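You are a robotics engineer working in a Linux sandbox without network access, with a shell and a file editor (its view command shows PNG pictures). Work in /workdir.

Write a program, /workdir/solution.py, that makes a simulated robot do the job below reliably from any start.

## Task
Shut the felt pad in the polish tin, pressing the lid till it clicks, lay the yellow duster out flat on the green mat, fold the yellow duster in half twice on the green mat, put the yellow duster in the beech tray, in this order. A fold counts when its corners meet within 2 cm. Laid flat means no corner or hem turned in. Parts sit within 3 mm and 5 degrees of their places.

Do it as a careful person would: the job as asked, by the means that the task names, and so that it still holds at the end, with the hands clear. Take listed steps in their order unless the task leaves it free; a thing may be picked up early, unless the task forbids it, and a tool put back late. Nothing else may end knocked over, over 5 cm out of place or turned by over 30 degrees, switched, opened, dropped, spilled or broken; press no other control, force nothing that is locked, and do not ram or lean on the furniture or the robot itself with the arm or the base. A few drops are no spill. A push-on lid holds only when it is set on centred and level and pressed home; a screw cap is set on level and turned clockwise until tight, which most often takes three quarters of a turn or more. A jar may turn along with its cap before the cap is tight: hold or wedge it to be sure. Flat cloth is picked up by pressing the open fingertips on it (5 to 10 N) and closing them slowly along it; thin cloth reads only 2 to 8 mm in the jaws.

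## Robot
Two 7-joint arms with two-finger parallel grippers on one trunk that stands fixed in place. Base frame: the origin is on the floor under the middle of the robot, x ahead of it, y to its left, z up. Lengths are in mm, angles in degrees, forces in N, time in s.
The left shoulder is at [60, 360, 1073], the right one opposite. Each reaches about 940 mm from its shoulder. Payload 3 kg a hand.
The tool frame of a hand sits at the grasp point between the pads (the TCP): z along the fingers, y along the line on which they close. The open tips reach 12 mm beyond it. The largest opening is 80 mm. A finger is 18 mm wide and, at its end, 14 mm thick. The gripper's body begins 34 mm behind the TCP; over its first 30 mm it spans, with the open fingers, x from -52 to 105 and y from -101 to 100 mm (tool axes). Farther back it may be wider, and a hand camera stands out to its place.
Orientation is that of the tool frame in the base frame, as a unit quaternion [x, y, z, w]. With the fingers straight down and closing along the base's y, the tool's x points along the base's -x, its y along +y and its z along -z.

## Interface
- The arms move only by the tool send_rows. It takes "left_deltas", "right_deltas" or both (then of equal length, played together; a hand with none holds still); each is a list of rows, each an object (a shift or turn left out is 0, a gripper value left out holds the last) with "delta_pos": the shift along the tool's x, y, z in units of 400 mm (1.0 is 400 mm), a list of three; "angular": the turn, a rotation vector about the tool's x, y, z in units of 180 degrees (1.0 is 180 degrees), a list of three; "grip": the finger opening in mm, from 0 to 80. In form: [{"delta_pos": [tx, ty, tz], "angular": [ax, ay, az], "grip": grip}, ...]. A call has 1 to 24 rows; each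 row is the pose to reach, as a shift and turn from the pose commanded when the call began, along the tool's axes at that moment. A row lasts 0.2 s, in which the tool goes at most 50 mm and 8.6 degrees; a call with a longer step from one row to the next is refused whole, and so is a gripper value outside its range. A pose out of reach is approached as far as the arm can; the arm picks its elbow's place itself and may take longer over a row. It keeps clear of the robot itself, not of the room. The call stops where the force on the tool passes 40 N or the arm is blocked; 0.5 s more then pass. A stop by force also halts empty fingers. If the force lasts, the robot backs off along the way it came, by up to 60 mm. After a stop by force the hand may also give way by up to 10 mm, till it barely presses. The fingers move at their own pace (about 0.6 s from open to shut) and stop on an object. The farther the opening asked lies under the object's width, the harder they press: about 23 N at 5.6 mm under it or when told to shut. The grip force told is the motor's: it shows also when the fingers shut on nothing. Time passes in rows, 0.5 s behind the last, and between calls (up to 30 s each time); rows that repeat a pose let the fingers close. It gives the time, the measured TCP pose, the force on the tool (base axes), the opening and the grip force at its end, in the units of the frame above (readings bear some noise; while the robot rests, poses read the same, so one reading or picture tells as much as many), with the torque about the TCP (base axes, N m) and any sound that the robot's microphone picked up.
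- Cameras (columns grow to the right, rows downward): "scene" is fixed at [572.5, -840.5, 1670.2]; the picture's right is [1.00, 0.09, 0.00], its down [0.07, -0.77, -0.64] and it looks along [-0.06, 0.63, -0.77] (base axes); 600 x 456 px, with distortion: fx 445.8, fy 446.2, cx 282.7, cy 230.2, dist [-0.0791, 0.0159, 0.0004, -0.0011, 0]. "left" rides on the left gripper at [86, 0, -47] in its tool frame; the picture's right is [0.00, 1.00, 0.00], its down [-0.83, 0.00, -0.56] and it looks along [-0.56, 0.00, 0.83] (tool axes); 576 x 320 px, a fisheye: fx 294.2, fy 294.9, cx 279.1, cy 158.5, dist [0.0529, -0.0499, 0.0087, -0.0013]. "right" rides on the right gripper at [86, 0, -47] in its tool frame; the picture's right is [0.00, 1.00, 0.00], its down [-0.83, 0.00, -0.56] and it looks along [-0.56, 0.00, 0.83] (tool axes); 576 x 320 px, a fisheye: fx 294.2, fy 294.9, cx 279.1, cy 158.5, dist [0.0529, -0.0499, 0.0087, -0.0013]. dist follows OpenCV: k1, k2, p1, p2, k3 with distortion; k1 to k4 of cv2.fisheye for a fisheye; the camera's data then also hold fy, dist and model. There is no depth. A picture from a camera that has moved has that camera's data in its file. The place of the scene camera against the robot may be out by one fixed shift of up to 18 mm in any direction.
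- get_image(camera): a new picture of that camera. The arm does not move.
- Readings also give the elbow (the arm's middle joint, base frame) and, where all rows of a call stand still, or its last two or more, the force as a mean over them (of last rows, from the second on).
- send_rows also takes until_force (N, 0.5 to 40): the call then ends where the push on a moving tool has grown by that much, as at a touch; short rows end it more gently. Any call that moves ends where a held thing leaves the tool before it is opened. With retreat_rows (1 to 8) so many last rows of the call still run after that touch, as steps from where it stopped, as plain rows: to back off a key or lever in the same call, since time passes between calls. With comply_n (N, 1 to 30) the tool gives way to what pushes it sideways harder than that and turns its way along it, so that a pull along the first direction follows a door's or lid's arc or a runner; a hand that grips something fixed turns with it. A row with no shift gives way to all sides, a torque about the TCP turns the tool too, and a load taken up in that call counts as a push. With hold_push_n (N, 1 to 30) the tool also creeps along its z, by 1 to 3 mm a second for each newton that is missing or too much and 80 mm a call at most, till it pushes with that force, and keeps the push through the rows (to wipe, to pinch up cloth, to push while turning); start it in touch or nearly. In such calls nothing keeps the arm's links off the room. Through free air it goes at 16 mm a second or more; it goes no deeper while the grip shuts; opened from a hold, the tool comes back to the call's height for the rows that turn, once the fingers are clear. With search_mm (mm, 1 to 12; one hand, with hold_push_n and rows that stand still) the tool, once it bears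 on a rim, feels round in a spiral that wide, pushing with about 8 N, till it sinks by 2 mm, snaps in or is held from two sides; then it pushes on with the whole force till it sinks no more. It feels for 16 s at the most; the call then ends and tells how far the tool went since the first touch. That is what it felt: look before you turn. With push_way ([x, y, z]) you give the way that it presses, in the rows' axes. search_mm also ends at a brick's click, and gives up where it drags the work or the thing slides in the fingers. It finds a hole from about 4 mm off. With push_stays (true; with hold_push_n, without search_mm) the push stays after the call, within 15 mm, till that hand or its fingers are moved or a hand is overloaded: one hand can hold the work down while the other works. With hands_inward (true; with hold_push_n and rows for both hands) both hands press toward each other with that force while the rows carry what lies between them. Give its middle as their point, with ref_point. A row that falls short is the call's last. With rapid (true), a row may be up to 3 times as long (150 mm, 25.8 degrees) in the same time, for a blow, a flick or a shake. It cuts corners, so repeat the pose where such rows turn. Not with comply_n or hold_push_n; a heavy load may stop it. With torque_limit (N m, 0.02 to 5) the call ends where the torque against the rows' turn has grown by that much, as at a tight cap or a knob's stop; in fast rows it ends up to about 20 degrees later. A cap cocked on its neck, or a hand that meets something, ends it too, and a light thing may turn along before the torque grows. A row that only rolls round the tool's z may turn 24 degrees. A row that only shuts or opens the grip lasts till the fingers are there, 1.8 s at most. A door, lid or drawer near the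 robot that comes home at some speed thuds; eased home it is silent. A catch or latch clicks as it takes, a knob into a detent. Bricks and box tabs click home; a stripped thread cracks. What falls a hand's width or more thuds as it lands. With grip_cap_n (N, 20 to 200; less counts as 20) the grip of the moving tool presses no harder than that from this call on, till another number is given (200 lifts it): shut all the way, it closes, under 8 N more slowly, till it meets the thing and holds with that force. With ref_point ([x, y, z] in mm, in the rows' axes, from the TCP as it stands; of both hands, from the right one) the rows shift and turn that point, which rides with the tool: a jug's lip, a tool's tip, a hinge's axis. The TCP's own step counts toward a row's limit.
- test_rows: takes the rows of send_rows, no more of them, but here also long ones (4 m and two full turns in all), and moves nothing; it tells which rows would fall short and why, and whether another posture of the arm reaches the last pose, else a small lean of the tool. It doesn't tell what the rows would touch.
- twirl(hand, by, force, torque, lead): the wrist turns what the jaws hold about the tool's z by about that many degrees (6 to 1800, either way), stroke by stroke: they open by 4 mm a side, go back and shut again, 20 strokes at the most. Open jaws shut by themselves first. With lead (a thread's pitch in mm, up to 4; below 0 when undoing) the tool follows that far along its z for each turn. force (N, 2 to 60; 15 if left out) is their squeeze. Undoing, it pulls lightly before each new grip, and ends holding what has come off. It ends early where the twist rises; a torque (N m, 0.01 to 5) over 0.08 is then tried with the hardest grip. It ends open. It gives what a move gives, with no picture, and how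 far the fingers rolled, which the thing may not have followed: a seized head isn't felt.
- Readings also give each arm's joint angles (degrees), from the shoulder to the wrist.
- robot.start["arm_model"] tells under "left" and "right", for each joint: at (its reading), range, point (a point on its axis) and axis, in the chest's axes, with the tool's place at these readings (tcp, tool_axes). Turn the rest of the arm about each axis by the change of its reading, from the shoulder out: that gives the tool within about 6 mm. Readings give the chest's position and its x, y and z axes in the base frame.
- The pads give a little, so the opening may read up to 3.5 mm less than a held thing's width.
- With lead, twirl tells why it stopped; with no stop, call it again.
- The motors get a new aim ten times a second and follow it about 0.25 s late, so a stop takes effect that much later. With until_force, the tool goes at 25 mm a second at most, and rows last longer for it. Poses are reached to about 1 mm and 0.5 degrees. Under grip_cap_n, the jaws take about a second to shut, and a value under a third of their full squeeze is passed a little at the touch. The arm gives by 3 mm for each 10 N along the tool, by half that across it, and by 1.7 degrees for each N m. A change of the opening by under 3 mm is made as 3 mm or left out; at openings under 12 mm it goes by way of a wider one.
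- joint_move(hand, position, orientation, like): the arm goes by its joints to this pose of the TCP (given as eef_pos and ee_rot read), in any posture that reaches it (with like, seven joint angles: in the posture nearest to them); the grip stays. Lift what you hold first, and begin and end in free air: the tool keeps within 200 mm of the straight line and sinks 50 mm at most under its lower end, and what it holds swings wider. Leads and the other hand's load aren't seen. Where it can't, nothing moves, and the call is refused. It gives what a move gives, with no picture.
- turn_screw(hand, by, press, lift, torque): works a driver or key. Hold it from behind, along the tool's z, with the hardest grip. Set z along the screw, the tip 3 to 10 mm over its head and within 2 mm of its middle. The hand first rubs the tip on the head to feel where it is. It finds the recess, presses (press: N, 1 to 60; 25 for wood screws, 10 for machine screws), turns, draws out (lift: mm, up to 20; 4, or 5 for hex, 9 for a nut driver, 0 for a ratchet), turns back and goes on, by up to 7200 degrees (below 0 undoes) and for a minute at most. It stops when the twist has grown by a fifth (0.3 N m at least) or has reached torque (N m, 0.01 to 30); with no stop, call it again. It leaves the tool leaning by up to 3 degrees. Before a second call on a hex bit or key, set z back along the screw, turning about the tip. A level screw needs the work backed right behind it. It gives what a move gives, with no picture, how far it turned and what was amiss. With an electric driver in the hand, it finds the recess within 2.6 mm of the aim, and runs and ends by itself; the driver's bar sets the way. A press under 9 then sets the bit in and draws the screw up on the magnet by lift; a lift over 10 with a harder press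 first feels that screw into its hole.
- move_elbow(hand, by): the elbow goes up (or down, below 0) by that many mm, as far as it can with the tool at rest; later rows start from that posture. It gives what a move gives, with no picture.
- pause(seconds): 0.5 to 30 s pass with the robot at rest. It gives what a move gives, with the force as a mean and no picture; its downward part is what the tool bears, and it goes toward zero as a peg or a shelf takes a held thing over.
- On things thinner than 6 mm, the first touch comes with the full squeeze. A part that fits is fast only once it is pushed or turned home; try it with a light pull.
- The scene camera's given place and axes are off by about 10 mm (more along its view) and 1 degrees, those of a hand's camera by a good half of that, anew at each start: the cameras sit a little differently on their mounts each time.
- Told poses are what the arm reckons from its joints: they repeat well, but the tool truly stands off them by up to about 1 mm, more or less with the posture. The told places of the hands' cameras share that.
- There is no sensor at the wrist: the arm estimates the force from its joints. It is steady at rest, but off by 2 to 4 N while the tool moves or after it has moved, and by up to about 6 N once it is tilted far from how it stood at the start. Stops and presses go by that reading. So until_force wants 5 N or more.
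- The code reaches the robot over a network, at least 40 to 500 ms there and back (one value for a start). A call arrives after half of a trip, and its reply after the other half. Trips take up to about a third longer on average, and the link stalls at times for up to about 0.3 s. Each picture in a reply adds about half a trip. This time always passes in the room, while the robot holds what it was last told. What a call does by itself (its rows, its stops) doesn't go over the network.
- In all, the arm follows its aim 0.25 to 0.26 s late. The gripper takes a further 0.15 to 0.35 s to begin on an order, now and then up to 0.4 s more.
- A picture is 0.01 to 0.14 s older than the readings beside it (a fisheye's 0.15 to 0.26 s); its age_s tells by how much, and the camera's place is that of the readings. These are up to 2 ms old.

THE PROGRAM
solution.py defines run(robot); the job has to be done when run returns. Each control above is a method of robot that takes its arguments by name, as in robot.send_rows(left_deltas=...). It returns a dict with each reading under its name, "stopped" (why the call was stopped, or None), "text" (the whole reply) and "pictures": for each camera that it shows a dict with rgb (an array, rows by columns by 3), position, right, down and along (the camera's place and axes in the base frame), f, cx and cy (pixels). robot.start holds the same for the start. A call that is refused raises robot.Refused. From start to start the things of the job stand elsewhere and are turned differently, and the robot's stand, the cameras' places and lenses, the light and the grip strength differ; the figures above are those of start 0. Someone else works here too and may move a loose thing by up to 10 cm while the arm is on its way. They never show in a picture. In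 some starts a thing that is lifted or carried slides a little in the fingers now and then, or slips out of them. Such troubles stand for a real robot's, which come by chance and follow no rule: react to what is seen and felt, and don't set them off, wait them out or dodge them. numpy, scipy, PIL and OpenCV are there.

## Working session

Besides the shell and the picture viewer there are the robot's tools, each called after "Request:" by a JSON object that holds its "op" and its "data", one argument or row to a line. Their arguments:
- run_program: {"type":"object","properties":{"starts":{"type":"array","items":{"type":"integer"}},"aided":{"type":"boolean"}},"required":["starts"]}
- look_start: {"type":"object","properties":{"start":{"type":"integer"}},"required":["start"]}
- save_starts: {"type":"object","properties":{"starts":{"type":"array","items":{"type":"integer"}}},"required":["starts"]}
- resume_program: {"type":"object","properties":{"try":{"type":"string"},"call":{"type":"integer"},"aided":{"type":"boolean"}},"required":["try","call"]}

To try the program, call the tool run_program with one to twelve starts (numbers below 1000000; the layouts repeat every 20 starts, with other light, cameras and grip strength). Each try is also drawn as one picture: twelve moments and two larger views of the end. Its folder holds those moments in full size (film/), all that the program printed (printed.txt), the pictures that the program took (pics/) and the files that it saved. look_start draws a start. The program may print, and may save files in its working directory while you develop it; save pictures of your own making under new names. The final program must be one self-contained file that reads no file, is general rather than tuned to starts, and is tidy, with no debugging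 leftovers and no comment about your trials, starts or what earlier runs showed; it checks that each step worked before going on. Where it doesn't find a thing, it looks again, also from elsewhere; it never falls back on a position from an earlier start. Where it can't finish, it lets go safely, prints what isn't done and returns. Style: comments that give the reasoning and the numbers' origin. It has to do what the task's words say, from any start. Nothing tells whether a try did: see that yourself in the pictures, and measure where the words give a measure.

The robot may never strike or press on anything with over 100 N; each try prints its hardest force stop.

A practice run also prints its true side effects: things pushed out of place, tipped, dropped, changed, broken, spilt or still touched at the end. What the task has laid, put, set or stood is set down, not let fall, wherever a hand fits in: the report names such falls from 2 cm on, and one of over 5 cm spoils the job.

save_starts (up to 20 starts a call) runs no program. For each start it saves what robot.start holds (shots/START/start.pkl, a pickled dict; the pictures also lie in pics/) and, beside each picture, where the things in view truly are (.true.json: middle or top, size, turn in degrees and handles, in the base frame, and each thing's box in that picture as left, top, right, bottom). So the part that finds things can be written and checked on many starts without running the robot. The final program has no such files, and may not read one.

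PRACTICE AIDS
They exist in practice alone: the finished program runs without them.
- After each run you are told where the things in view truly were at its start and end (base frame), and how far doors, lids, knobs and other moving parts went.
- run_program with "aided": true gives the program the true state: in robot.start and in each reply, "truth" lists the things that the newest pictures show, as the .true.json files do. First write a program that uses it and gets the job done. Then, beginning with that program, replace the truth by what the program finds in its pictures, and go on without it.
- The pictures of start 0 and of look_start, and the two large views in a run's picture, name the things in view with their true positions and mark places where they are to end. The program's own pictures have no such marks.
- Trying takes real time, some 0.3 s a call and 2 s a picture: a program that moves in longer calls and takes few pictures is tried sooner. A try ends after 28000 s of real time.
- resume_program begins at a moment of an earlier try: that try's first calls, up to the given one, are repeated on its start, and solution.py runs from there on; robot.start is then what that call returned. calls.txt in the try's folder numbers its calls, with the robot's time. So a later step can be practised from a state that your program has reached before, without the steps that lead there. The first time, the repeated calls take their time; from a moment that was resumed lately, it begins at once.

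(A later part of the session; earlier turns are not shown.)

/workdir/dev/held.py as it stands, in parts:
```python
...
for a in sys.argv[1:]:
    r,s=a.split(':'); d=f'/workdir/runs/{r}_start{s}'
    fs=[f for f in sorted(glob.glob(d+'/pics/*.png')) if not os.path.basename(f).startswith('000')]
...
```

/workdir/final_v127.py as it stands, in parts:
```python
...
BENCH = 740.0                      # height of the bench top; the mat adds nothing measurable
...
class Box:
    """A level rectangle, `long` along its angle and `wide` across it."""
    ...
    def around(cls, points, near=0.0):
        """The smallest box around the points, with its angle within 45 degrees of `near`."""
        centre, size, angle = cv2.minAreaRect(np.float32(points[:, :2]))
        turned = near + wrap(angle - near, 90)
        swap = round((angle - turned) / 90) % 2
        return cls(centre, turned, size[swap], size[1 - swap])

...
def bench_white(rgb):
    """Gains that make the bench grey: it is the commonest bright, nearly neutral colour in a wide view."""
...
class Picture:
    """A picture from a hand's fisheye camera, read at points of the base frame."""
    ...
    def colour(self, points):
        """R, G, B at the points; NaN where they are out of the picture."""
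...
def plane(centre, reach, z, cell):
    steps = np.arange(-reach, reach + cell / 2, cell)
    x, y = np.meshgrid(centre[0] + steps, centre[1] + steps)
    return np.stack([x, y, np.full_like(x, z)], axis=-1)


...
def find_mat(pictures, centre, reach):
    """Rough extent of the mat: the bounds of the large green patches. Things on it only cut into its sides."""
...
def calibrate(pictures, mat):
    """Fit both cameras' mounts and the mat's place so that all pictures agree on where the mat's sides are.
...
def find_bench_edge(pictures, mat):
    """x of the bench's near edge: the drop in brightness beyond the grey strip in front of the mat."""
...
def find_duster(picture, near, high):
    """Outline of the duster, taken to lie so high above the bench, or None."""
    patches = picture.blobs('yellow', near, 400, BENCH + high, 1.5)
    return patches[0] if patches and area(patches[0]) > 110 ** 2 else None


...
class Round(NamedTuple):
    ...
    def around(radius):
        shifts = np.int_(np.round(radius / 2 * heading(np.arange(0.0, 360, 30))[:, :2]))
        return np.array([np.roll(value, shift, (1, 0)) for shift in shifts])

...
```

View /workdir/viz/slips.png

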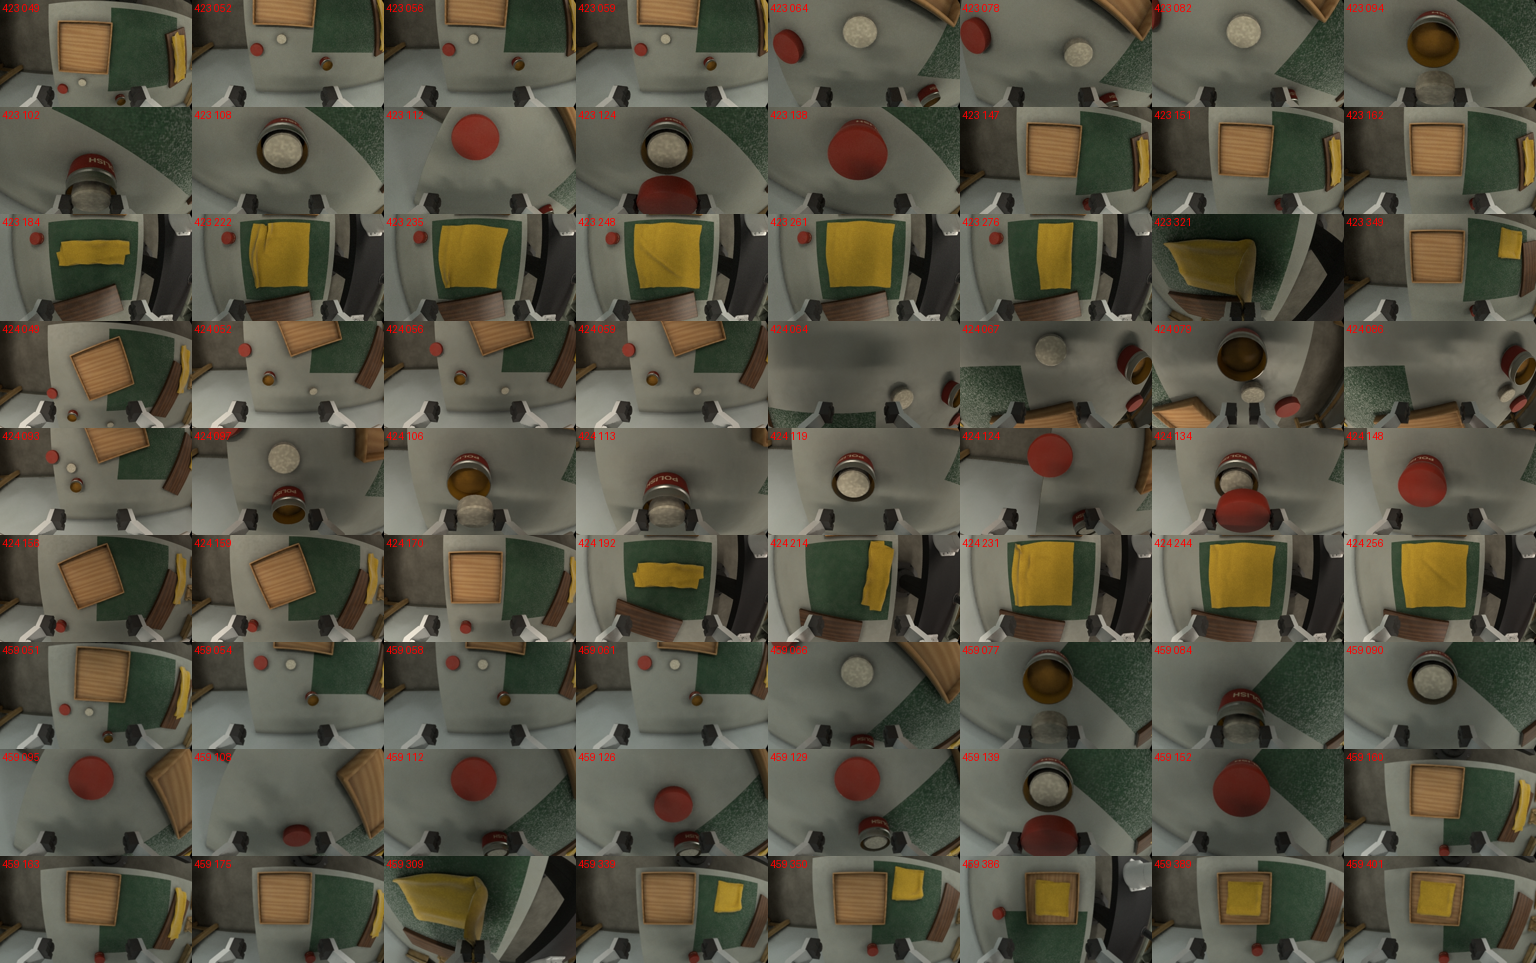

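View /workdir/viz/audit.png

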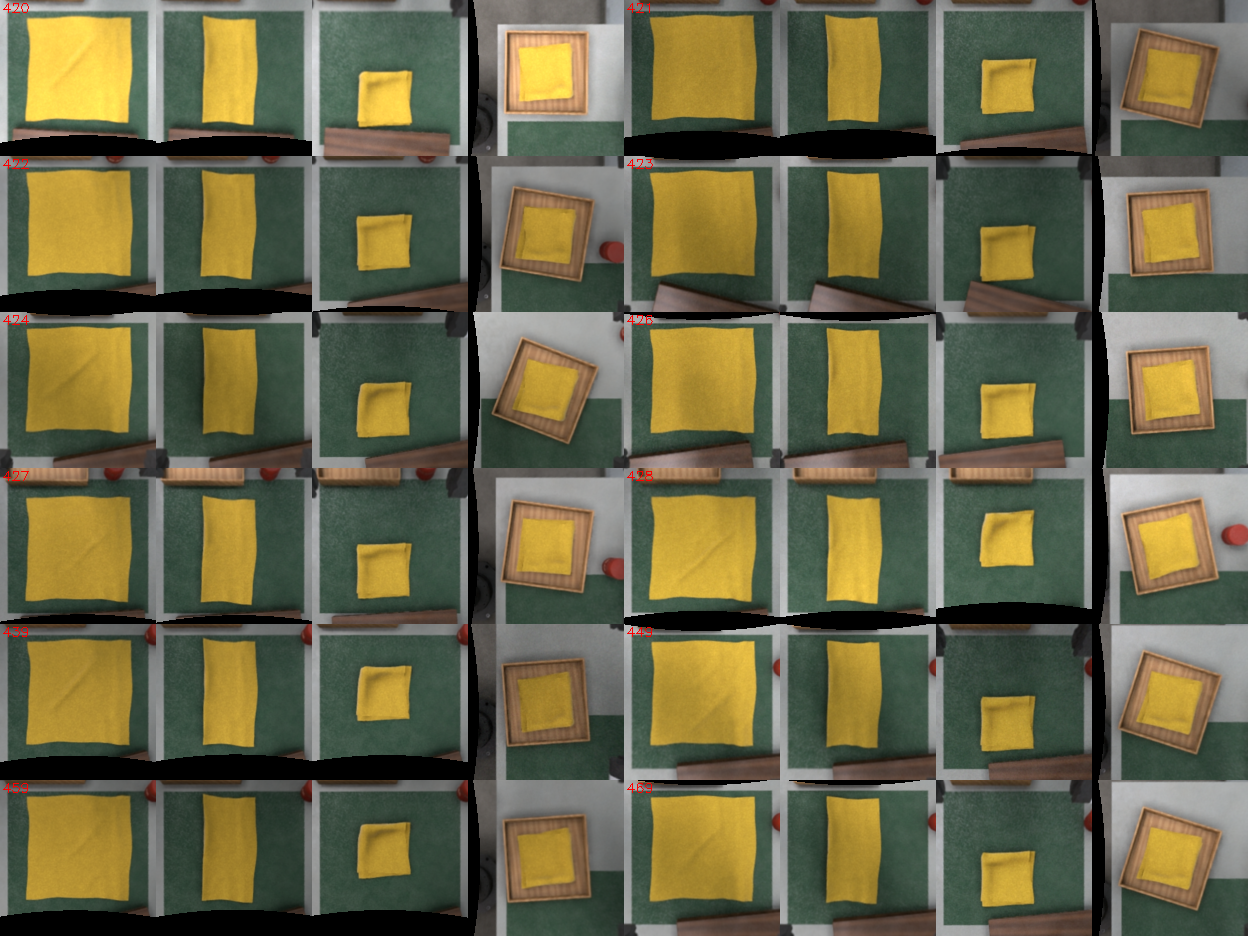

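Request:
{"op": "run_program", "data": {
  "starts": [1430,2431,3432,4433,5434,6435,7436,8437,9438,10440,11441,12442]
}}

```text
start 1430: the program ran to its end; ended at 597 s after 329 calls; force stops 0; side effects: none; picture: runs/129_start1430/film.png
truly, at the start (base frame, mm): polish tin middle [582.0, -373.0, 760.0], turned -51.0 degrees; felt pad middle [704.0, -296.0, 749.0], turned -123.0 degrees; red tin lid middle [755.0, -384.0, 748.0], turned 90.0 degrees; yellow duster middle [467.0, 292.0, 764.0], its own corners [[344.0, 233.0, 761.0], [297.0, 298.0, 759.0], [591.0, 354.0, 770.0], [639.0, 281.0, 761.0]], 37% lying open; green mat top [488.0, 0.0, 740.0], turned -90.0 degrees; beech tray top [407.0, -306.0, 746.0], turned -89.0 degrees; polished walnut board middle [490.0, 244.0, 750.0], turned -93.0 degrees; beech tray middle [407.0, -306.0, 753.0], turned -89.0 degrees; raised ash panel middle [583.0, 485.0, 808.0], turned -90.0 degrees; raised ash panel middle [513.0, 485.0, 808.0], turned -90.0 degrees; oak end rail middle [368.0, 460.0, 750.0], turned -91.0 degrees
truly, at the end (base frame, mm): polish tin middle [583.0, -373.0, 760.0], turned -51.0 degrees; red tin lid middle [583.0, -373.0, 778.0], turned 90.0 degrees; yellow duster middle [404.0, -309.0, 751.0], its own corners [[331.0, -381.0, 753.0], [325.0, -378.0, 750.0], [325.0, -381.0, 749.0], [327.0, -375.0, 747.0]], 27% lying open; green mat top [488.0, 0.0, 740.0], turned -90.0 degrees; beech tray top [405.0, -308.0, 746.0], turned -89.0 degrees; polished walnut board middle [490.0, 244.0, 750.0], turned -93.0 degrees; raised ash panel middle [513.0, 485.0, 808.0], turned -90.0 degrees; beech tray middle [405.0, -308.0, 753.0], turned -89.0 degrees; raised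 ash panel middle [583.0, 485.0, 808.0], turned -90.0 degrees; oak end rail middle [368.0, 460.0, 750.0], turned -91.0 degrees; oak double grooved rail middle [368.0, 530.0, 750.0], turned -88.0 degrees
Done.

start 2431: the program ran to its end; ended at 574 s after 322 calls; force stops 0; side effects: none; picture: runs/129_start2431/film.png
truly, at the start (base frame, mm): polish tin middle [725.0, -276.0, 760.0], turned 112.0 degrees; felt pad middle [642.0, -276.0, 749.0], turned 106.0 degrees; red tin lid middle [712.0, -372.0, 748.0], turned -146.0 degrees; yellow duster middle [521.0, 235.0, 763.0], its own corners [[398.0, 184.0, 753.0], [355.0, 250.0, 741.0], [648.0, 290.0, 773.0], [692.0, 215.0, 761.0]], 37% lying open; green mat top [538.0, -50.0, 740.0], turned -90.0 degrees; beech tray top [448.0, -391.0, 746.0], turned -90.0 degrees; polished walnut board middle [597.0, 223.0, 750.0], turned -93.0 degrees; beech tray middle [448.0, -391.0, 753.0], turned -90.0 degrees; raised ash panel middle [563.0, 435.0, 808.0], turned -90.0 degrees; raised ash panel middle [633.0, 435.0, 808.0], turned -90.0 degrees
truly, at the end (base frame, mm): polish tin middle [800.0, -306.0, 760.0], turned 113.0 degrees; red tin lid middle [800.0, -306.0, 778.0], turned -153.0 degrees; yellow duster middle [446.0, -392.0, 751.0], its own corners [[373.0, -461.0, 752.0], [369.0, -461.0, 750.0], [368.0, -463.0, 749.0], [369.0, -457.0, 747.0]], 26% lying open; green mat top [538.0, -50.0, 740.0], turned -90.0 degrees; beech tray top [448.0, -393.0, 746.0], turned -90.0 degrees; polished walnut board middle [597.0, 223.0, 750.0], turned -93.0 degrees; raised ash panel middle [563.0, 435.0, 808.0], turned -90.0 degrees; oak end rail middle [418.0, 410.0, 750.0], turned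 -91.0 degrees; raised ash panel middle [633.0, 435.0, 808.0], turned -90.0 degrees; beech tray middle [448.0, -393.0, 753.0], turned -90.0 degrees; oak double grooved rail middle [418.0, 480.0, 750.0], turned -88.0 degrees; oak end rail middle [418.0, 550.0, 750.0], turned -85.0 degrees
Done.

start 3432: the program ran to its end; ended at 641 s after 334 calls; force stops 0; side effects: none; picture: runs/129_start3432/film.png
truly, at the start (base frame, mm): polish tin middle [669.0, -341.0, 760.0], turned -66.0 degrees; felt pad middle [711.0, -245.0, 749.0], turned 4.0 degrees; red tin lid middle [873.0, -263.0, 748.0], turned 30.0 degrees; yellow duster middle [575.0, 294.0, 764.0], its own corners [[454.0, 234.0, 761.0], [405.0, 297.0, 760.0], [698.0, 359.0, 764.0], [747.0, 288.0, 761.0]], 38% lying open; green mat top [588.0, 0.0, 740.0], turned -90.0 degrees; beech tray top [491.0, -263.0, 746.0], turned -92.0 degrees; polished walnut board middle [594.0, 247.0, 750.0], turned -95.0 degrees; raised ash panel middle [613.0, 485.0, 808.0], turned -90.0 degrees; beech tray middle [491.0, -263.0, 753.0], turned -92.0 degrees; raised ash panel middle [683.0, 485.0, 808.0], turned -90.0 degrees; oak end rail middle [468.0, 460.0, 750.0], turned -91.0 degrees; oak double grooved rail middle [468.0, 530.0, 750.0], turned -88.0 degrees
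truly, at the end (base frame, mm): polish tin middle [669.0, -340.0, 760.0], turned -67.0 degrees; red tin lid middle [669.0, -340.0, 778.0], turned 25.0 degrees; yellow duster middle [491.0, -264.0, 751.0], its own corners [[417.0, -332.0, 752.0], [412.0, -331.0, 750.0], [412.0, -334.0, 748.0], [414.0, -327.0, 747.0]], 27% lying open; green mat top [588.0, 0.0, 740.0], turned -90.0 degrees; beech tray top [490.0, -264.0, 746.0], turned -92.0 degrees; polished walnut board middle [594.0, 247.0, 750.0], turned -95.0 degrees; oak end rail middle [468.0, 460.0, 750.0], turned -91.0 degrees; raised ash panel middle [613.0, 485.0, 808.0], turned -90.0 degrees; beech tray middle [490.0, -264.0, 753.0], turned -92.0 degrees; raised ash panel middle [683.0, 485.0, 808.0], turned -90.0 degrees; oak double grooved rail middle [468.0, 530.0, 750.0], turned -88.0 degrees; oak end rail middle [468.0, 600.0, 750.0], turned -85.0 degrees
Done.

start 4433: the program ran to its end; ended at 674 s after 354 calls; force stops 0; side effects: none; picture: runs/129_start4433/film.png
truly, at the start (base frame, mm): polish tin middle [580.0, -451.0, 760.0], turned 165.0 degrees; felt pad middle [788.0, -270.0, 749.0], turned -94.0 degrees; red tin lid middle [877.0, -367.0, 748.0], turned -45.0 degrees; yellow duster middle [579.0, 232.0, 765.0], its own corners [[457.0, 171.0, 761.0], [408.0, 235.0, 761.0], [702.0, 295.0, 774.0], [750.0, 225.0, 758.0]], 37% lying open; green mat top [588.0, -50.0, 740.0], turned -90.0 degrees; beech tray top [590.0, -268.0, 746.0], turned -90.0 degrees; beech tray middle [590.0, -268.0, 753.0], turned -90.0 degrees; polished walnut board middle [553.0, 267.0, 750.0], turned -90.0 degrees; raised ash panel middle [613.0, 435.0, 808.0], turned -90.0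 degrees; raised ash panel middle [683.0, 435.0, 808.0], turned -90.0 degrees; oak end rail middle [468.0, 410.0, 750.0], turned -91.0 degrees
truly, at the end (base frame, mm): polish tin middle [581.0, -453.0, 760.0], turned 165.0 degrees; red tin lid middle [581.0, -453.0, 778.0], turned -42.0 degrees; yellow duster middle [592.0, -267.0, 751.0], its own corners [[517.0, -336.0, 752.0], [512.0, -335.0, 750.0], [511.0, -337.0, 749.0], [514.0, -331.0, 747.0]], 27% lying open; green mat top [588.0, -50.0, 740.0], turned -90.0 degrees; beech tray top [590.0, -268.0, 746.0], turned -90.0 degrees; polished walnut board middle [553.0, 267.0, 750.0], turned -90.0 degrees; raised ash panel middle [613.0, 435.0, 808.0], turned -90.0 degrees; oak end rail middle [468.0, 410.0, 750.0], turned -91.0 degrees; raised ash panel middle [683.0, 435.0, 808.0], turned -90.0 degrees; oak double grooved rail middle [468.0, 480.0, 750.0], turned -88.0 degrees; beech tray middle [590.0, -268.0, 753.0], turned -90.0 degrees; oak end rail middle [468.0, 550.0, 750.0], turned -85.0 degrees
Trying again: a move was stopped (stopped in row 4 (right hand): the held thing left the tool; the commanded pose is now the measured one).
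Done.

start 5434: the program ran to its end; ended at 544 s after 340 calls; force stops 0; side effects: none; picture: runs/129_start5434/film.png
truly, at the start (base frame, mm): polish tin middle [737.0, -304.0, 760.0], turned -5.0 degrees; felt pad middle [654.0, -307.0, 749.0], turned 3.0 degrees; red tin lid middle [792.0, -419.0, 748.0], turned -10.0 degrees; yellow duster middle [570.0, 238.0, 758.0], its own corners [[451.0, 179.0, 760.0], [400.0, 233.0, 741.0], [691.0, 305.0, 763.0], [742.0, 235.0, 761.0]], 36% lying open; green mat top [588.0, -50.0, 740.0], turned -90.0 degrees; beech tray top [494.0, -393.0, 746.0], turned -88.0 degrees; polished walnut board middle [652.0, 173.0, 750.0], turned -73.0 degrees; raised ash panel middle [683.0, 435.0, 808.0], turned -90.0 degrees; raised ash panel middle [613.0, 435.0, 808.0], turned -90.0 degrees; oak end rail middle [468.0, 410.0, 750.0], turned -91.0 degrees
truly, at the end (base frame, mm): polish tin middle [790.0, -350.0, 760.0], turned -3.0 degrees; red tin lid middle [790.0, -350.0, 778.0], turned -14.0 degrees; yellow duster middle [495.0, -395.0, 751.0], its own corners [[422.0, -469.0, 751.0], [421.0, -467.0, 750.0], [419.0, -469.0, 748.0], [421.0, -465.0, 747.0]], 27% lying open; green mat top [588.0, -50.0, 740.0], turned -90.0 degrees; beech tray top [495.0, -395.0, 746.0], turned -88.0 degrees; polished walnut board middle [650.0, 204.0, 750.0], turned -81.0 degrees; oak end rail middle [468.0, 410.0, 750.0], turned -91.0 degrees; raised ash panel middle [613.0, 435.0, 808.0], turned -90.0 degrees; beech tray middle [495.0, -395.0, 753.0], turned -88.0 degrees; raised ash panel middle [683.0, 435.0, 808.0], turned -90.0 degrees; oak double grooved rail middle [468.0, 480.0, 750.0], turned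 -88.0 degrees
Done.

start 6435: the program ran to its end; ended at 582 s after 334 calls; force stops 0; side effects: none; picture: runs/129_start6435/film.png
truly, at the start (base frame, mm): polish tin middle [742.0, -420.0, 760.0], turned 54.0 degrees; felt pad middle [679.0, -532.0, 749.0], turned -67.0 degrees; red tin lid middle [745.0, -297.0, 748.0], turned -9.0 degrees; yellow duster middle [474.0, 195.0, 761.0], its own corners [[357.0, 127.0, 761.0], [303.0, 185.0, 761.0], [591.0, 265.0, 748.0], [645.0, 203.0, 760.0]], 37% lying open; green mat top [488.0, -100.0, 740.0], turned -90.0 degrees; beech tray top [456.0, -313.0, 746.0], turned -101.0 degrees; polished walnut board middle [459.0, 125.0, 750.0], turned -84.0 degrees; raised ash panel middle [513.0, 385.0, 808.0], turned -90.0 degrees; raised ash panel middle [583.0, 385.0, 808.0], turned -90.0 degrees; oak end rail middle [368.0, 360.0, 750.0], turned -91.0 degrees
truly, at the end (base frame, mm): polish tin middle [741.0, -419.0, 760.0], turned 54.0 degrees; red tin lid middle [741.0, -419.0, 778.0], turned 1.0 degrees; yellow duster middle [456.0, -318.0, 751.0], its own corners [[369.0, -368.0, 754.0], [362.0, -367.0, 751.0], [364.0, -371.0, 749.0], [367.0, -365.0, 747.0]], 27% lying open; green mat top [488.0, -100.0, 740.0], turned -90.0 degrees; beech tray top [456.0, -314.0, 746.0], turned -101.0 degrees; polished walnut board middle [462.0, 141.0, 750.0], turned -87.0 degrees; raised ash panel middle [513.0, 385.0, 808.0], turned -90.0 degrees; raised ash panel middle [583.0, 385.0, 808.0], turned -90.0 degrees; oak end rail middle [368.0, 360.0, 750.0], turned -91.0 degrees; beech tray middle [456.0, -314.0, 753.0], turned -101.0 degrees; oak double grooved rail middle [368.0,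 430.0, 750.0], turned -88.0 degrees; oak end rail middle [368.0, 500.0, 750.0], turned -85.0 degrees
Done.

start 7436: the program ran to its end; ended at 579 s after 351 calls; force stops 0; side effects: none; picture: runs/129_start7436/film.png
truly, at the start (base frame, mm): polish tin middle [648.0, -215.0, 760.0], turned -13.0 degrees; felt pad middle [780.0, -264.0, 749.0], turned -86.0 degrees; red tin lid middle [673.0, -340.0, 748.0], turned -44.0 degrees; yellow duster middle [518.0, 285.0, 759.0], its own corners [[402.0, 223.0, 741.0], [348.0, 291.0, 741.0], [641.0, 346.0, 773.0], [689.0, 275.0, 761.0]], 37% lying open; green mat top [538.0, 0.0, 740.0], turned -90.0 degrees; beech tray top [455.0, -246.0, 746.0], turned -99.0 degrees; beech tray middle [455.0, -246.0, 753.0], turned -99.0 degrees; polished walnut board middle [659.0, 307.0, 750.0], turned -94.0 degrees; raised ash panel middle [563.0, 485.0, 808.0], turned -90.0 degrees; raised ash panel middle [633.0, 485.0, 808.0], turned -90.0 degrees; oak end rail middle [418.0, 460.0, 750.0], turned -91.0 degrees; oak double grooved rail middle [418.0, 530.0, 750.0], turned -88.0 degrees
truly, at the end (base frame, mm): polish tin middle [648.0, -216.0, 760.0], turned -13.0 degrees; red tin lid middle [648.0, -216.0, 778.0], turned -42.0 degrees; yellow duster middle [457.0, -247.0, 751.0], its own corners [[372.0, -306.0, 752.0], [369.0, -304.0, 750.0], [367.0, -304.0, 748.0], [370.0, -299.0, 747.0]], 27% lying open; green mat top [538.0, 0.0, 740.0], turned -90.0 degrees; beech tray top [455.0, -247.0, 746.0], turned -99.0 degrees; raised ash panel middle [563.0, 485.0, 808.0], turned -90.0 degrees; polished walnut board middle [659.0, 307.0, 750.0], turned -94.0 degrees; oak end rail middle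 [418.0, 460.0, 750.0], turned -91.0 degrees; raised ash panel middle [633.0, 485.0, 808.0], turned -90.0 degrees; beech tray middle [455.0, -247.0, 753.0], turned -99.0 degrees; oak double grooved rail middle [418.0, 530.0, 750.0], turned -88.0 degrees; oak end rail middle [418.0, 600.0, 750.0], turned -85.0 degrees
Trying again: the pad is not in the jaws.
Done.

start 8437: the program ran to its end; ended at 576 s after 335 calls; force stops 0; side effects: none; picture: runs/129_start8437/film.png
truly, at the start (base frame, mm): polish tin middle [813.0, -56.0, 760.0], turned 124.0 degrees; felt pad middle [731.0, -191.0, 749.0], turned -73.0 degrees; red tin lid middle [673.0, -357.0, 748.0], turned 119.0 degrees; yellow duster middle [568.0, 391.0, 764.0], its own corners [[447.0, 329.0, 761.0], [397.0, 391.0, 761.0], [690.0, 456.0, 773.0], [740.0, 386.0, 761.0]], 38% lying open; green mat top [588.0, 100.0, 740.0], turned -90.0 degrees; beech tray top [522.0, -141.0, 746.0], turned -108.0 degrees; polished walnut board middle [573.0, 358.0, 750.0], turned -75.0 degrees; beech tray middle [522.0, -141.0, 753.0], turned -108.0 degrees; raised ash panel middle [613.0, 585.0, 808.0], turned -90.0 degrees; raised ash panel middle [683.0, 585.0, 808.0], turned -90.0 degrees; oak end rail middle [468.0, 560.0, 750.0], turned -91.0 degrees; oak double grooved rail middle [468.0, 630.0, 750.0], turned -88.0 degrees; oak end rail middle [468.0, 700.0, 750.0], turned -85.0 degrees
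truly, at the end (base frame, mm): polish tin middle [816.0, -55.0, 760.0], turned 123.0 degrees; red tin lid middle [816.0, -55.0, 778.0], turned 120.0 degrees; yellow duster middle [523.0, -143.0, 751.0], its own corners [[433.0, -193.0, 752.0], [428.0, -189.0, 750.0], [431.0, -189.0, 749.0], [433.0, -182.0, 747.0]], 27% lying open; green mat top [588.0, 100.0, 740.0], turned -90.0 degrees; beech tray top [522.0, -143.0, 746.0], turned -108.0 degrees; polished walnut board middle [573.0, 366.0, 750.0], turned -77.0 degrees; oak end rail middle [468.0, 560.0, 750.0], turned -91.0 degrees; raised ash panel middle [613.0, 585.0, 808.0], turned -90.0 degrees; raised ash panel middle [683.0, 585.0, 808.0], turned -90.0 degrees; beech tray middle [522.0, -143.0, 753.0], turned -108.0 degrees; oak double grooved rail middle [468.0, 630.0, 750.0], turned -88.0 degrees; oak end rail middle [468.0, 700.0, 750.0], turned -85.0 degrees
Done.

start 9438: the program ran to its end; ended at 547 s after 328 calls; force stops 0; side effects: none; picture: runs/129_start9438/film.png
truly, at the start (base frame, mm): polish tin middle [766.0, -279.0, 760.0], turned -110.0 degrees; felt pad middle [866.0, -290.0, 749.0], turned 103.0 degrees; red tin lid middle [770.0, -467.0, 748.0], turned -6.0 degrees; yellow duster middle [572.0, 242.0, 764.0], its own corners [[452.0, 181.0, 761.0], [408.0, 244.0, 743.0], [694.0, 308.0, 773.0], [744.0, 237.0, 761.0]], 37% lying open; green mat top [588.0, -50.0, 740.0], turned -90.0 degrees; beech tray top [537.0, -312.0, 746.0], turned -89.0 degrees; beech tray middle [537.0, -312.0, 753.0], turned -89.0 degrees; polished walnut board middle [618.0, 251.0, 750.0], turned -80.0 degrees; raised ash panel middle [613.0, 435.0, 808.0], turned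 -90.0 degrees; oak end rail middle [468.0, 410.0, 750.0], turned -91.0 degrees; raised ash panel middle [683.0, 435.0, 808.0], turned -90.0 degrees
truly, at the end (base frame, mm): polish tin middle [766.0, -279.0, 760.0], turned -109.0 degrees; red tin lid middle [766.0, -279.0, 778.0], turned 0.0 degrees; yellow duster middle [534.0, -319.0, 752.0], its own corners [[469.0, -391.0, 751.0], [463.0, -390.0, 748.0], [468.0, -389.0, 748.0], [452.0, -378.0, 747.0]], 26% lying open; green mat top [588.0, -50.0, 740.0], turned -90.0 degrees; beech tray top [536.0, -313.0, 746.0], turned -88.0 degrees; polished walnut board middle [618.0, 251.0, 750.0], turned -80.0 degrees; oak end rail middle [468.0, 410.0, 750.0], turned -91.0 degrees; raised ash panel middle [613.0, 435.0, 808.0], turned -90.0 degrees; beech tray middle [536.0, -313.0, 753.0], turned -88.0 degrees; raised ash panel middle [683.0, 435.0, 808.0], turned -90.0 degrees; oak double grooved rail middle [468.0, 480.0, 750.0], turned -88.0 degrees; oak end rail middle [468.0, 550.0, 750.0], turned -85.0 degrees
Done.

start 10440: the program ran to its end; ended at 542 s after 310 calls; force stops 0; side effects: none; picture: runs/129_start10440/film.png
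truly, at the start (base frame, mm): polish tin middle [829.0, -361.0, 760.0], turned -110.0 degrees; felt pad middle [713.0, -320.0, 749.0], turned -162.0 degrees; red tin lid middle [707.0, -504.0, 748.0], turned 170.0 degrees; yellow duster middle [519.0, 266.0, 761.0], its own corners [[399.0, 205.0, 761.0], [348.0, 266.0, 761.0], [641.0, 329.0, 749.0], [691.0, 262.0, 761.0]], 37% lying open; green mat top [538.0, -50.0, 740.0], turned -90.0 degrees; beech tray top [441.0, -396.0, 746.0], turned -89.0 degrees; beech tray middle [441.0, -396.0, 753.0], turned -89.0 degrees; polished walnut board middle [527.0, 191.0, 750.0], turned -87.0 degrees; raised ash panel middle [633.0, 435.0, 808.0], turned -90.0 degrees; raised ash panel middle [563.0, 435.0, 808.0], turned -90.0 degrees
truly, at the end (base frame, mm): polish tin middle [831.0, -361.0, 760.0], turned -110.0 degrees; red tin lid middle [831.0, -361.0, 778.0], turned 172.0 degrees; yellow duster middle [438.0, -398.0, 751.0], its own corners [[364.0, -468.0, 754.0], [360.0, -468.0, 751.0], [357.0, -468.0, 748.0], [361.0, -461.0, 747.0]], 27% lying open; green mat top [538.0, -50.0, 740.0], turned -90.0 degrees; beech tray top [439.0, -398.0, 746.0], turned -89.0 degrees; polished walnut board middle [527.0, 191.0, 750.0], turned -87.0 degrees; raised ash panel middle [563.0, 435.0, 808.0], turned -90.0 degrees; oak end rail middle [418.0, 410.0, 750.0], turned -91.0 degrees; raised ash panel middle [633.0, 435.0, 808.0], turned -90.0 degrees; beech tray middle [439.0, -398.0, 753.0], turned -89.0 degrees; oak double grooved rail middle [418.0, 480.0, 750.0], turned -88.0 degrees
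Done.

start 11441: the program ran to its end; ended at 534 s after 350 calls; force stops 0; side effects: none; picture: runs/129_start11441/film.png
truly, at the start (base frame, mm): polish tin middle [684.0, -245.0, 760.0], turned 18.0 degrees; felt pad middle [670.0, -433.0, 749.0], turned -178.0 degrees; red tin lid middle [686.0, -353.0, 748.0], turned 117.0 degrees; yellow duster middle [523.0, 222.0, 765.0], its own corners [[390.0, 195.0, 761.0], [358.0, 269.0, 761.0], [658.0, 252.0, 774.0], [687.0, 171.0, 761.0]], 37% lying open; green mat top [488.0, 0.0, 740.0], turned -90.0 degrees; beech tray top [422.0, -323.0, 746.0], turned -76.0 degrees; polished walnut board middle [523.0, 222.0, 750.0], turned -103.0 degrees; beech tray middle [422.0, -323.0, 753.0], turned -76.0 degrees; raised ash panel middle [583.0, 485.0, 808.0], turned -90.0 degrees; raised ash panel middle [513.0, 485.0, 808.0], turned -90.0 degrees
truly, at the end (base frame, mm): polish tin middle [685.0, -243.0, 760.0], turned 19.0 degrees; red tin lid middle [685.0, -243.0, 778.0], turned 127.0 degrees; yellow duster middle [420.0, -324.0, 751.0], its own corners [[371.0, -413.0, 752.0], [367.0, -414.0, 750.0], [366.0, -416.0, 749.0], [365.0, -410.0, 747.0]], 27% lying open; green mat top [488.0, 0.0, 740.0], turned -90.0 degrees; beech tray top [422.0, -323.0, 746.0], turned -76.0 degrees; polished walnut board middle [521.0, 248.0, 750.0], turned -97.0 degrees; raised ash panel middle [513.0, 485.0, 808.0], turned -90.0 degrees; beech tray middle [422.0, -323.0, 753.0], turned -76.0 degrees; raised ash panel middle [583.0, 485.0, 808.0], turned -90.0 degrees; oak end rail middle [368.0, 460.0, 750.0], turned -91.0 degrees; oak double grooved rail middle [368.0, 530.0, 750.0], turned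 -88.0 degrees
Done.

start 12442: the program ran to its end; ended at 528 s after 336 calls; force stops 0; side effects: none; picture: runs/129_start12442/film.png
truly, at the start (base frame, mm): polish tin middle [648.0, -237.0, 760.0], turned -177.0 degrees; felt pad middle [789.0, -361.0, 749.0], turned 129.0 degrees; red tin lid middle [789.0, -214.0, 748.0], turned 75.0 degrees; yellow duster middle [517.0, 312.0, 758.0], its own corners [[400.0, 253.0, 743.0], [348.0, 319.0, 741.0], [640.0, 371.0, 746.0], [684.0, 299.0, 744.0]], 36% lying open; green mat top [538.0, 0.0, 740.0], turned -90.0 degrees; beech tray top [462.0, -288.0, 746.0], turned -80.0 degrees; polished walnut board middle [607.0, 222.0, 750.0], turned -108.0 degrees; raised ash panel middle [563.0, 485.0, 808.0], turned -90.0 degrees; raised ash panel middle [633.0, 485.0, 808.0], turned -90.0 degrees; beech tray middle [462.0, -288.0, 753.0], turned -80.0 degrees; oak end rail middle [418.0, 460.0, 750.0], turned -91.0 degrees; oak double grooved rail middle [418.0, 530.0, 750.0], turned -88.0 degrees
truly, at the end (base frame, mm): polish tin middle [648.0, -236.0, 760.0], turned -177.0 degrees; red tin lid middle [648.0, -236.0, 778.0], turned 75.0 degrees; yellow duster middle [464.0, -289.0, 751.0], its own corners [[402.0, -371.0, 752.0], [399.0, -371.0, 750.0], [396.0, -372.0, 749.0], [399.0, -368.0, 747.0]], 27% lying open; green mat top [538.0, 0.0, 740.0], turned -90.0 degrees; beech tray top [463.0, -288.0, 746.0], turned -80.0 degrees; polished walnut board middle [609.0, 254.0, 750.0], turned -100.0 degrees; raised ash panel middle [563.0, 485.0, 808.0], turned -90.0 degrees; oak end rail middle [418.0, 460.0, 750.0], turned -91.0 degrees; raised ash panel middle [633.0,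 485.0, 808.0], turned -90.0 degrees; beech tray middle [463.0, -288.0, 753.0], turned -80.0 degrees; oak double grooved rail middle [418.0, 530.0, 750.0], turned -88.0 degrees
Done.
```

```bash
cd /workdir && cmp solution.py final_v127.py && python dev/audit.py 129; cat dev/late.py; cat dev/sf.py | head -60; ls runs/129_start9438/pics | grep png | tail -22; ls runs/129_start9438/film
```

```text
129_start10440 | 1.00 sides [304, 306, 307, 301] inmat 25 | 0.52 sides [313, 154, 310, 150] inmat 18 | 0.27 sides [163, 154, 154, 151] inmat 50 | 0.23 sides [139, 160, 123, 159]
129_start11441 | 0.99 sides [301, 304, 307, 304] inmat 14 | 0.51 sides [312, 153, 310, 147] inmat 12 | 0.27 sides [159, 157, 153, 151] inmat 93 | 0.27 sides [139, 156, 161, 162]
129_start12442 | 1.00 sides [304, 306, 307, 306] inmat 16 | 0.51 sides [315, 154, 310, 150] inmat 12 | 0.27 sides [160, 157, 153, 153] inmat 96 | 0.28 sides [159, 151, 161, 162]
129_start1430 | 1.00 sides [301, 304, 312, 306] inmat 16 | 0.52 sides [313, 153, 310, 150] inmat 16 | 0.27 sides [160, 157, 151, 152] inmat 92 | 0.28 sides [159, 152, 162, 160]
129_start2431 | 1.00 sides [303, 303, 309, 303] inmat 42 | 0.51 sides [315, 151, 310, 148] inmat 34 | 0.27 sides [159, 159, 154, 148] inmat 42 | 0.24 sides [142, 159, 135, 159]
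129_start3432 | 1.00 sides [300, 306, 309, 304] inmat 19 | 0.51 sides [312, 153, 307, 150] inmat 13 | 0.26 sides [159, 154, 154, 150] inmat 96 | 0.28 sides [159, 151, 161, 159]
129_start4433 | 1.00 sides [301, 304, 309, 303] inmat 32 | 0.51 sides [312, 153, 310, 148] inmat 26 | 0.27 sides [159, 150, 153, 151] inmat 45 | 0.28 sides [157, 152, 159, 158]
129_start5434 | 1.00 sides [303, 306, 307, 303] inmat 14 | 0.51 sides [312, 151, 310, 150] inmat 18 | 0.27 sides [163, 156, 154, 150] inmat 57 | 0.24 sides [136, 159, 136, 159]
129_start6435 | 1.00 sides [301, 303, 310, 301] inmat 14 | 0.52 sides [313, 153, 310, 148] inmat 12 | 0.27 sides [154, 151, 153, 151] inmat 58 | 0.28 sides [158, 154, 157, 156]
129_start7436 | 1.00 sides [303, 304, 310, 300] inmat 30 | 0.51 sides [312, 154, 310, 147] inmat 24 | 0.26 sides [157, 157, 156, 150] inmat 88 | 0.28 sides [160, 154, 162, 158]
129_start8437 | 1.00 sides [303, 304, 309, 303] inmat 16 | 0.52 sides [312, 151, 310, 150] inmat 14 | 0.26 sides [160, 148, 154, 150] inmat 66 | 0.28 sides [160, 155, 162, 155]
129_start9438 | 1.01 sides [306, 304, 309, 304] inmat 30 | 0.52 sides [316, 151, 310, 151] inmat 29 | 0.26 sides [156, 150, 156, 154] inmat 48 | 0.27 sides [157, 137, 162, 152]
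"""python dev/late.py RUN START [first [count]] : the program's pictures with their call numbers"""
import sys,glob,os,cv2,numpy as np
from PIL import Image
d=f'/workdir/runs/{sys.argv[1]}_start{sys.argv[2]}'; first=int(sys.argv[3]); n=int(sys.argv[4])
fs=[f for f in sorted(glob.glob(d+'/pics/*.png')) if not os.path.basename(f).startswith('000')]
calls=[l.split()[:2] for l in open(d+'/calls.txt') if 'get_image' in l]
T=[]
for f,c in list(zip(fs,calls)):
    if int(c[0])<first: continue
    t=np.array(Image.open(f).convert('RGB'))[:,100:470].copy(); cv2.putText(t,f'c{c[0]} {c[1]}s',(2,16),0,0.6,(255,0,0),2); T.append(t)
T=T[:n]
while len(T)%5: T.append(T[0]*0)
im=Image.fromarray(np.vstack([np.hstack(T[k:k+5]) for k in range(0,len(T),5)])); im.resize((im.width*4//5,im.height*4//5)).save('/workdir/viz/a.png')
"""python dev/sf.py RUN ... : outlines before and after the second fold, and the right hand's picture -> dev/sf.pk, viz/a.png"""
import sys,glob,json,os,cv2,pickle,numpy as np
from PIL import Image
from multiprocessing import Pool
exec(open('/workdir/final_v100.py').read())
def load(f):
    j=json.load(open(f[:-4]+'.json')); j['rgb']=np.array(Image.open(f).convert('RGB')); return j
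def one(d):
    try:
        fs=[f for f in sorted(glob.glob(d+'/pics/*.png')) if not os.path.basename(f).startswith('000')]
        hand=lambda f:f[:-4].split('_')[-1]
        white={hand(f):bench_white(load(f)['rgb']) for f in fs[:2]}
        pics=[(hand(f),Picture(load(f),white[hand(f)],np.zeros(6))) for f in fs[:12]]
        mount,mat,miss=calibrate(pics,find_mat([p for _,p in pics[:2]],550*X,450))
        edge=find_bench_edge([p for _,p in pics],mat)
        z=[json.load(open(f[:-4]+'.json'))['position'][2] for f in fs]
        k=max(k for k in range(30,len(fs)-2) if z[k]<950 and z[k+1]<950 and fs[k].endswith('left.png') and fs[k+1].endswith('right.png'))
        pic=lambda f:Picture(load(f),white[hand(f)],mount[hand(f)])
        a=find_duster(pic(fs[k-1]),mat.centre-90*X,4); p=pic(fs[k+2]); b=find_duster(p,mat.centre,6)
        c=corners_of(a)[1:3].mean(axis=0)-70*X
        t=np.uint8(np.clip(np.nan_to_num(p.colour(plane(c,110,BENCH+5,1.0)[:220,:220]))*1.3,0,255)).copy()
        cv2.polylines(t,[np.int32((a-c)[:,:2]+110)],True,(255,0,0),1)
        return d,(edge,a,b,t,load(fs[k+1])['rgb'][60:,220:360],load(fs[k])['rgb'][60:,220:360])
    except Exception as e: print(d,repr(e))
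    return d,None
if __name__=='__main__':
    S=pickle.load(open('/workdir/dev/sf.pk','rb')) if os.path.exists('/workdir/dev/sf.pk') else {}
    ds=[d for r in sys.argv[1:] for d in sorted(glob.glob(f'/workdir/runs/{r}_start*'))]
    S.update({d:v for d,v in Pool(2).map(one,[d for d in ds if d not in S]) if v}); pickle.dump(S,open('/workdir/dev/sf.pk','wb'))
    T=[]
    for d in ds:
        if d in S:
            t=np.hstack([S[d][3],cv2.resize(S[d][4],(100,220))]); cv2.putText(t,d[-3:],(2,14),0,0.5,(255,255,255),1); T.append(t)
    while len(T)%5: T.append(T[0]*0)
    Image.fromarray(np.vstack([np.hstack(T[k:k+5]) for k in range(0,len(T),5)])).save('/workdir/viz/a.png')
142_left.png
146_left.png
160_left.png
163_left.png
175_left.png
192_left.png
204_left.png
215_left.png
231_left.png
243_left.png
252_left.png
260_left.png
279_left.png
281_right.png
291_left.png
306_left.png
310_right.png
322_right.png
332_left.png
357_right.png
360_right.png
372_right.png
00_0s.png
01_29s.png
02_55s.png
03_82s.png
04_104s.png
05_131s.png
06_175s.png
07_222s.png
08_283s.png
09_357s.png
10_446s.png
11_547s.png
```

View /workdir/viz/audit.png

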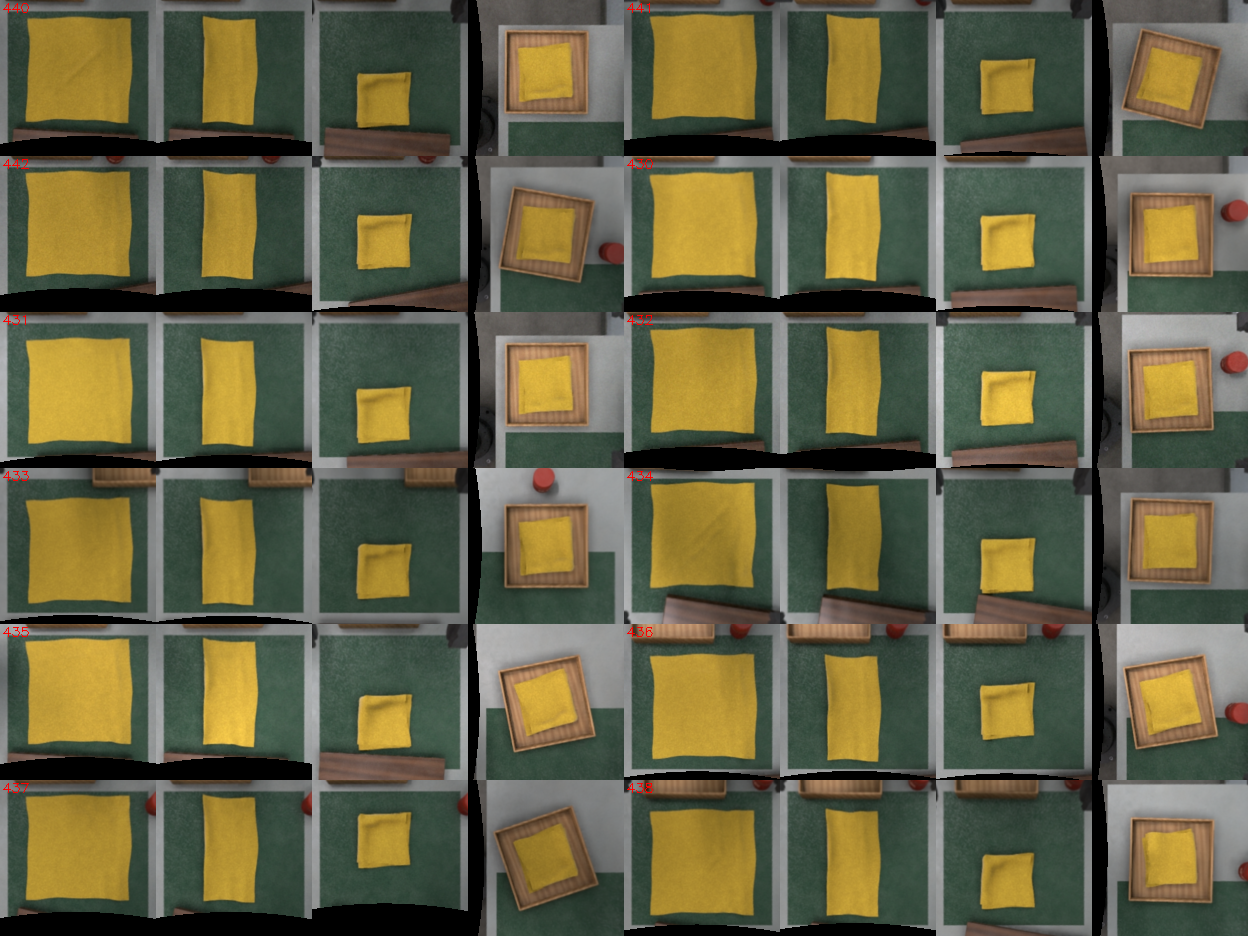

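```bash
cd /workdir && cat > dev/zoomlate.py <<'E'
"""python dev/zoomlate.py RUN:START ... : the packet from the second fold on, rectified -> viz/a.png"""
import sys,glob,json,os,cv2,numpy as np
from PIL import Image
from multiprocessing import Pool
exec(open('/workdir/final_v127.py').read())
def load(f):
    j=json.load(open(f[:-4]+'.json')); j['rgb']=np.array(Image.open(f).convert('RGB')); return j
def one(a):
    r,s=a.split(':'); d=f'/workdir/runs/{r}_start{s}'
    fs=[f for f in sorted(glob.glob(d+'/pics/*.png')) if not os.path.basename(f).startswith('000')]
    hand=lambda f:f[:-4].split('_')[-1]
    white={hand(f):bench_white(load(f)['rgb']) for f in fs[:2]}
    pics=[(hand(f),Picture(load(f),white[hand(f)],np.zeros(6))) for f in fs[:12]]
    mount,mat,miss=calibrate(pics,find_mat([p for _,p in pics[:2]],550*X,450))
    edge=find_bench_edge([p for _,p in pics],mat)
    z=[json.load(open(f[:-4]+'.json'))['position'][2] for f in fs]
    k=max(k for k in range(30,len(fs)-2) if z[k]<950 and z[k+1]<950 and fs[k].endswith('left.png') and fs[k+1].endswith('right.png'))
    T=[]
    for f in fs[k+2:]:
        p=Picture(load(f),white[hand(f)],mount[hand(f)])
        o=find_duster(p,mat.centre-80*Y,6)
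        if o is None: continue
        b=Box.around(o)
        t=np.uint8(np.clip(np.nan_to_num(p.colour(plane(b.centre,105,BENCH+6,0.8)[:260,:260]))*1.3,0,255)).copy()
        x=int((edge-b.centre[0]+105)/0.8); cv2.line(t,(x,0),(x,10),(255,0,0),2)
        cv2.putText(t,f'{s} {os.path.basename(f)[:5]} {b.long:.0f}x{b.wide:.0f}',(2,14),0,0.5,(255,255,255),1); T.append(t)
    T=T[:6]
    while len(T)<6: T.append(T[0]*0)
    return np.hstack(T)
if __name__=='__main__':
    Image.fromarray(np.vstack(Pool(2).map(one,sys.argv[1:]))).save('/workdir/viz/a.png')
E
python dev/zoomlate.py 129:9438 128:428 127:410 129:5434; tail -45 runs/129_start9438/calls.txt | tr '\n' ';'
```

```text
284 467.5 s send_rows;285 469.4 s send_rows;286 470.6 s send_rows;287 471.9 s send_rows;288 474.0 s send_rows;289 475.2 s pause;290 475.4 s get_image;291 477.6 s send_rows;292 478.8 s joint_move;293 480.7 s send_rows;294 482.5 s joint_move;295 484.0 s send_rows;296 484.9 s joint_move;297 486.5 s send_rows;298 487.7 s joint_move;299 489.4 s send_rows;300 491.5 s send_rows;301 493.2 s send_rows;302 496.5 s send_rows;303 500.2 s send_rows;304 501.2 s send_rows;305 504.5 s send_rows;306 509.2 s send_rows;307 514.7 s send_rows;308 516.9 s send_rows;309 519.0 s send_rows;310 521.5 s send_rows;311 523.4 s send_rows;312 524.7 s pause;313 524.9 s get_image;314 528.4 s send_rows;315 529.6 s pause;316 529.8 s get_image;317 532.7 s send_rows;318 533.6 s send_rows;319 534.5 s send_rows;320 536.4 s send_rows;321 537.8 s send_rows;322 539.7 s send_rows;323 541.4 s send_rows;324 542.5 s send_rows;325 543.6 s send_rows;326 545.8 s send_rows;327 547.0 s pause;328 547.2 s get_image;
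```

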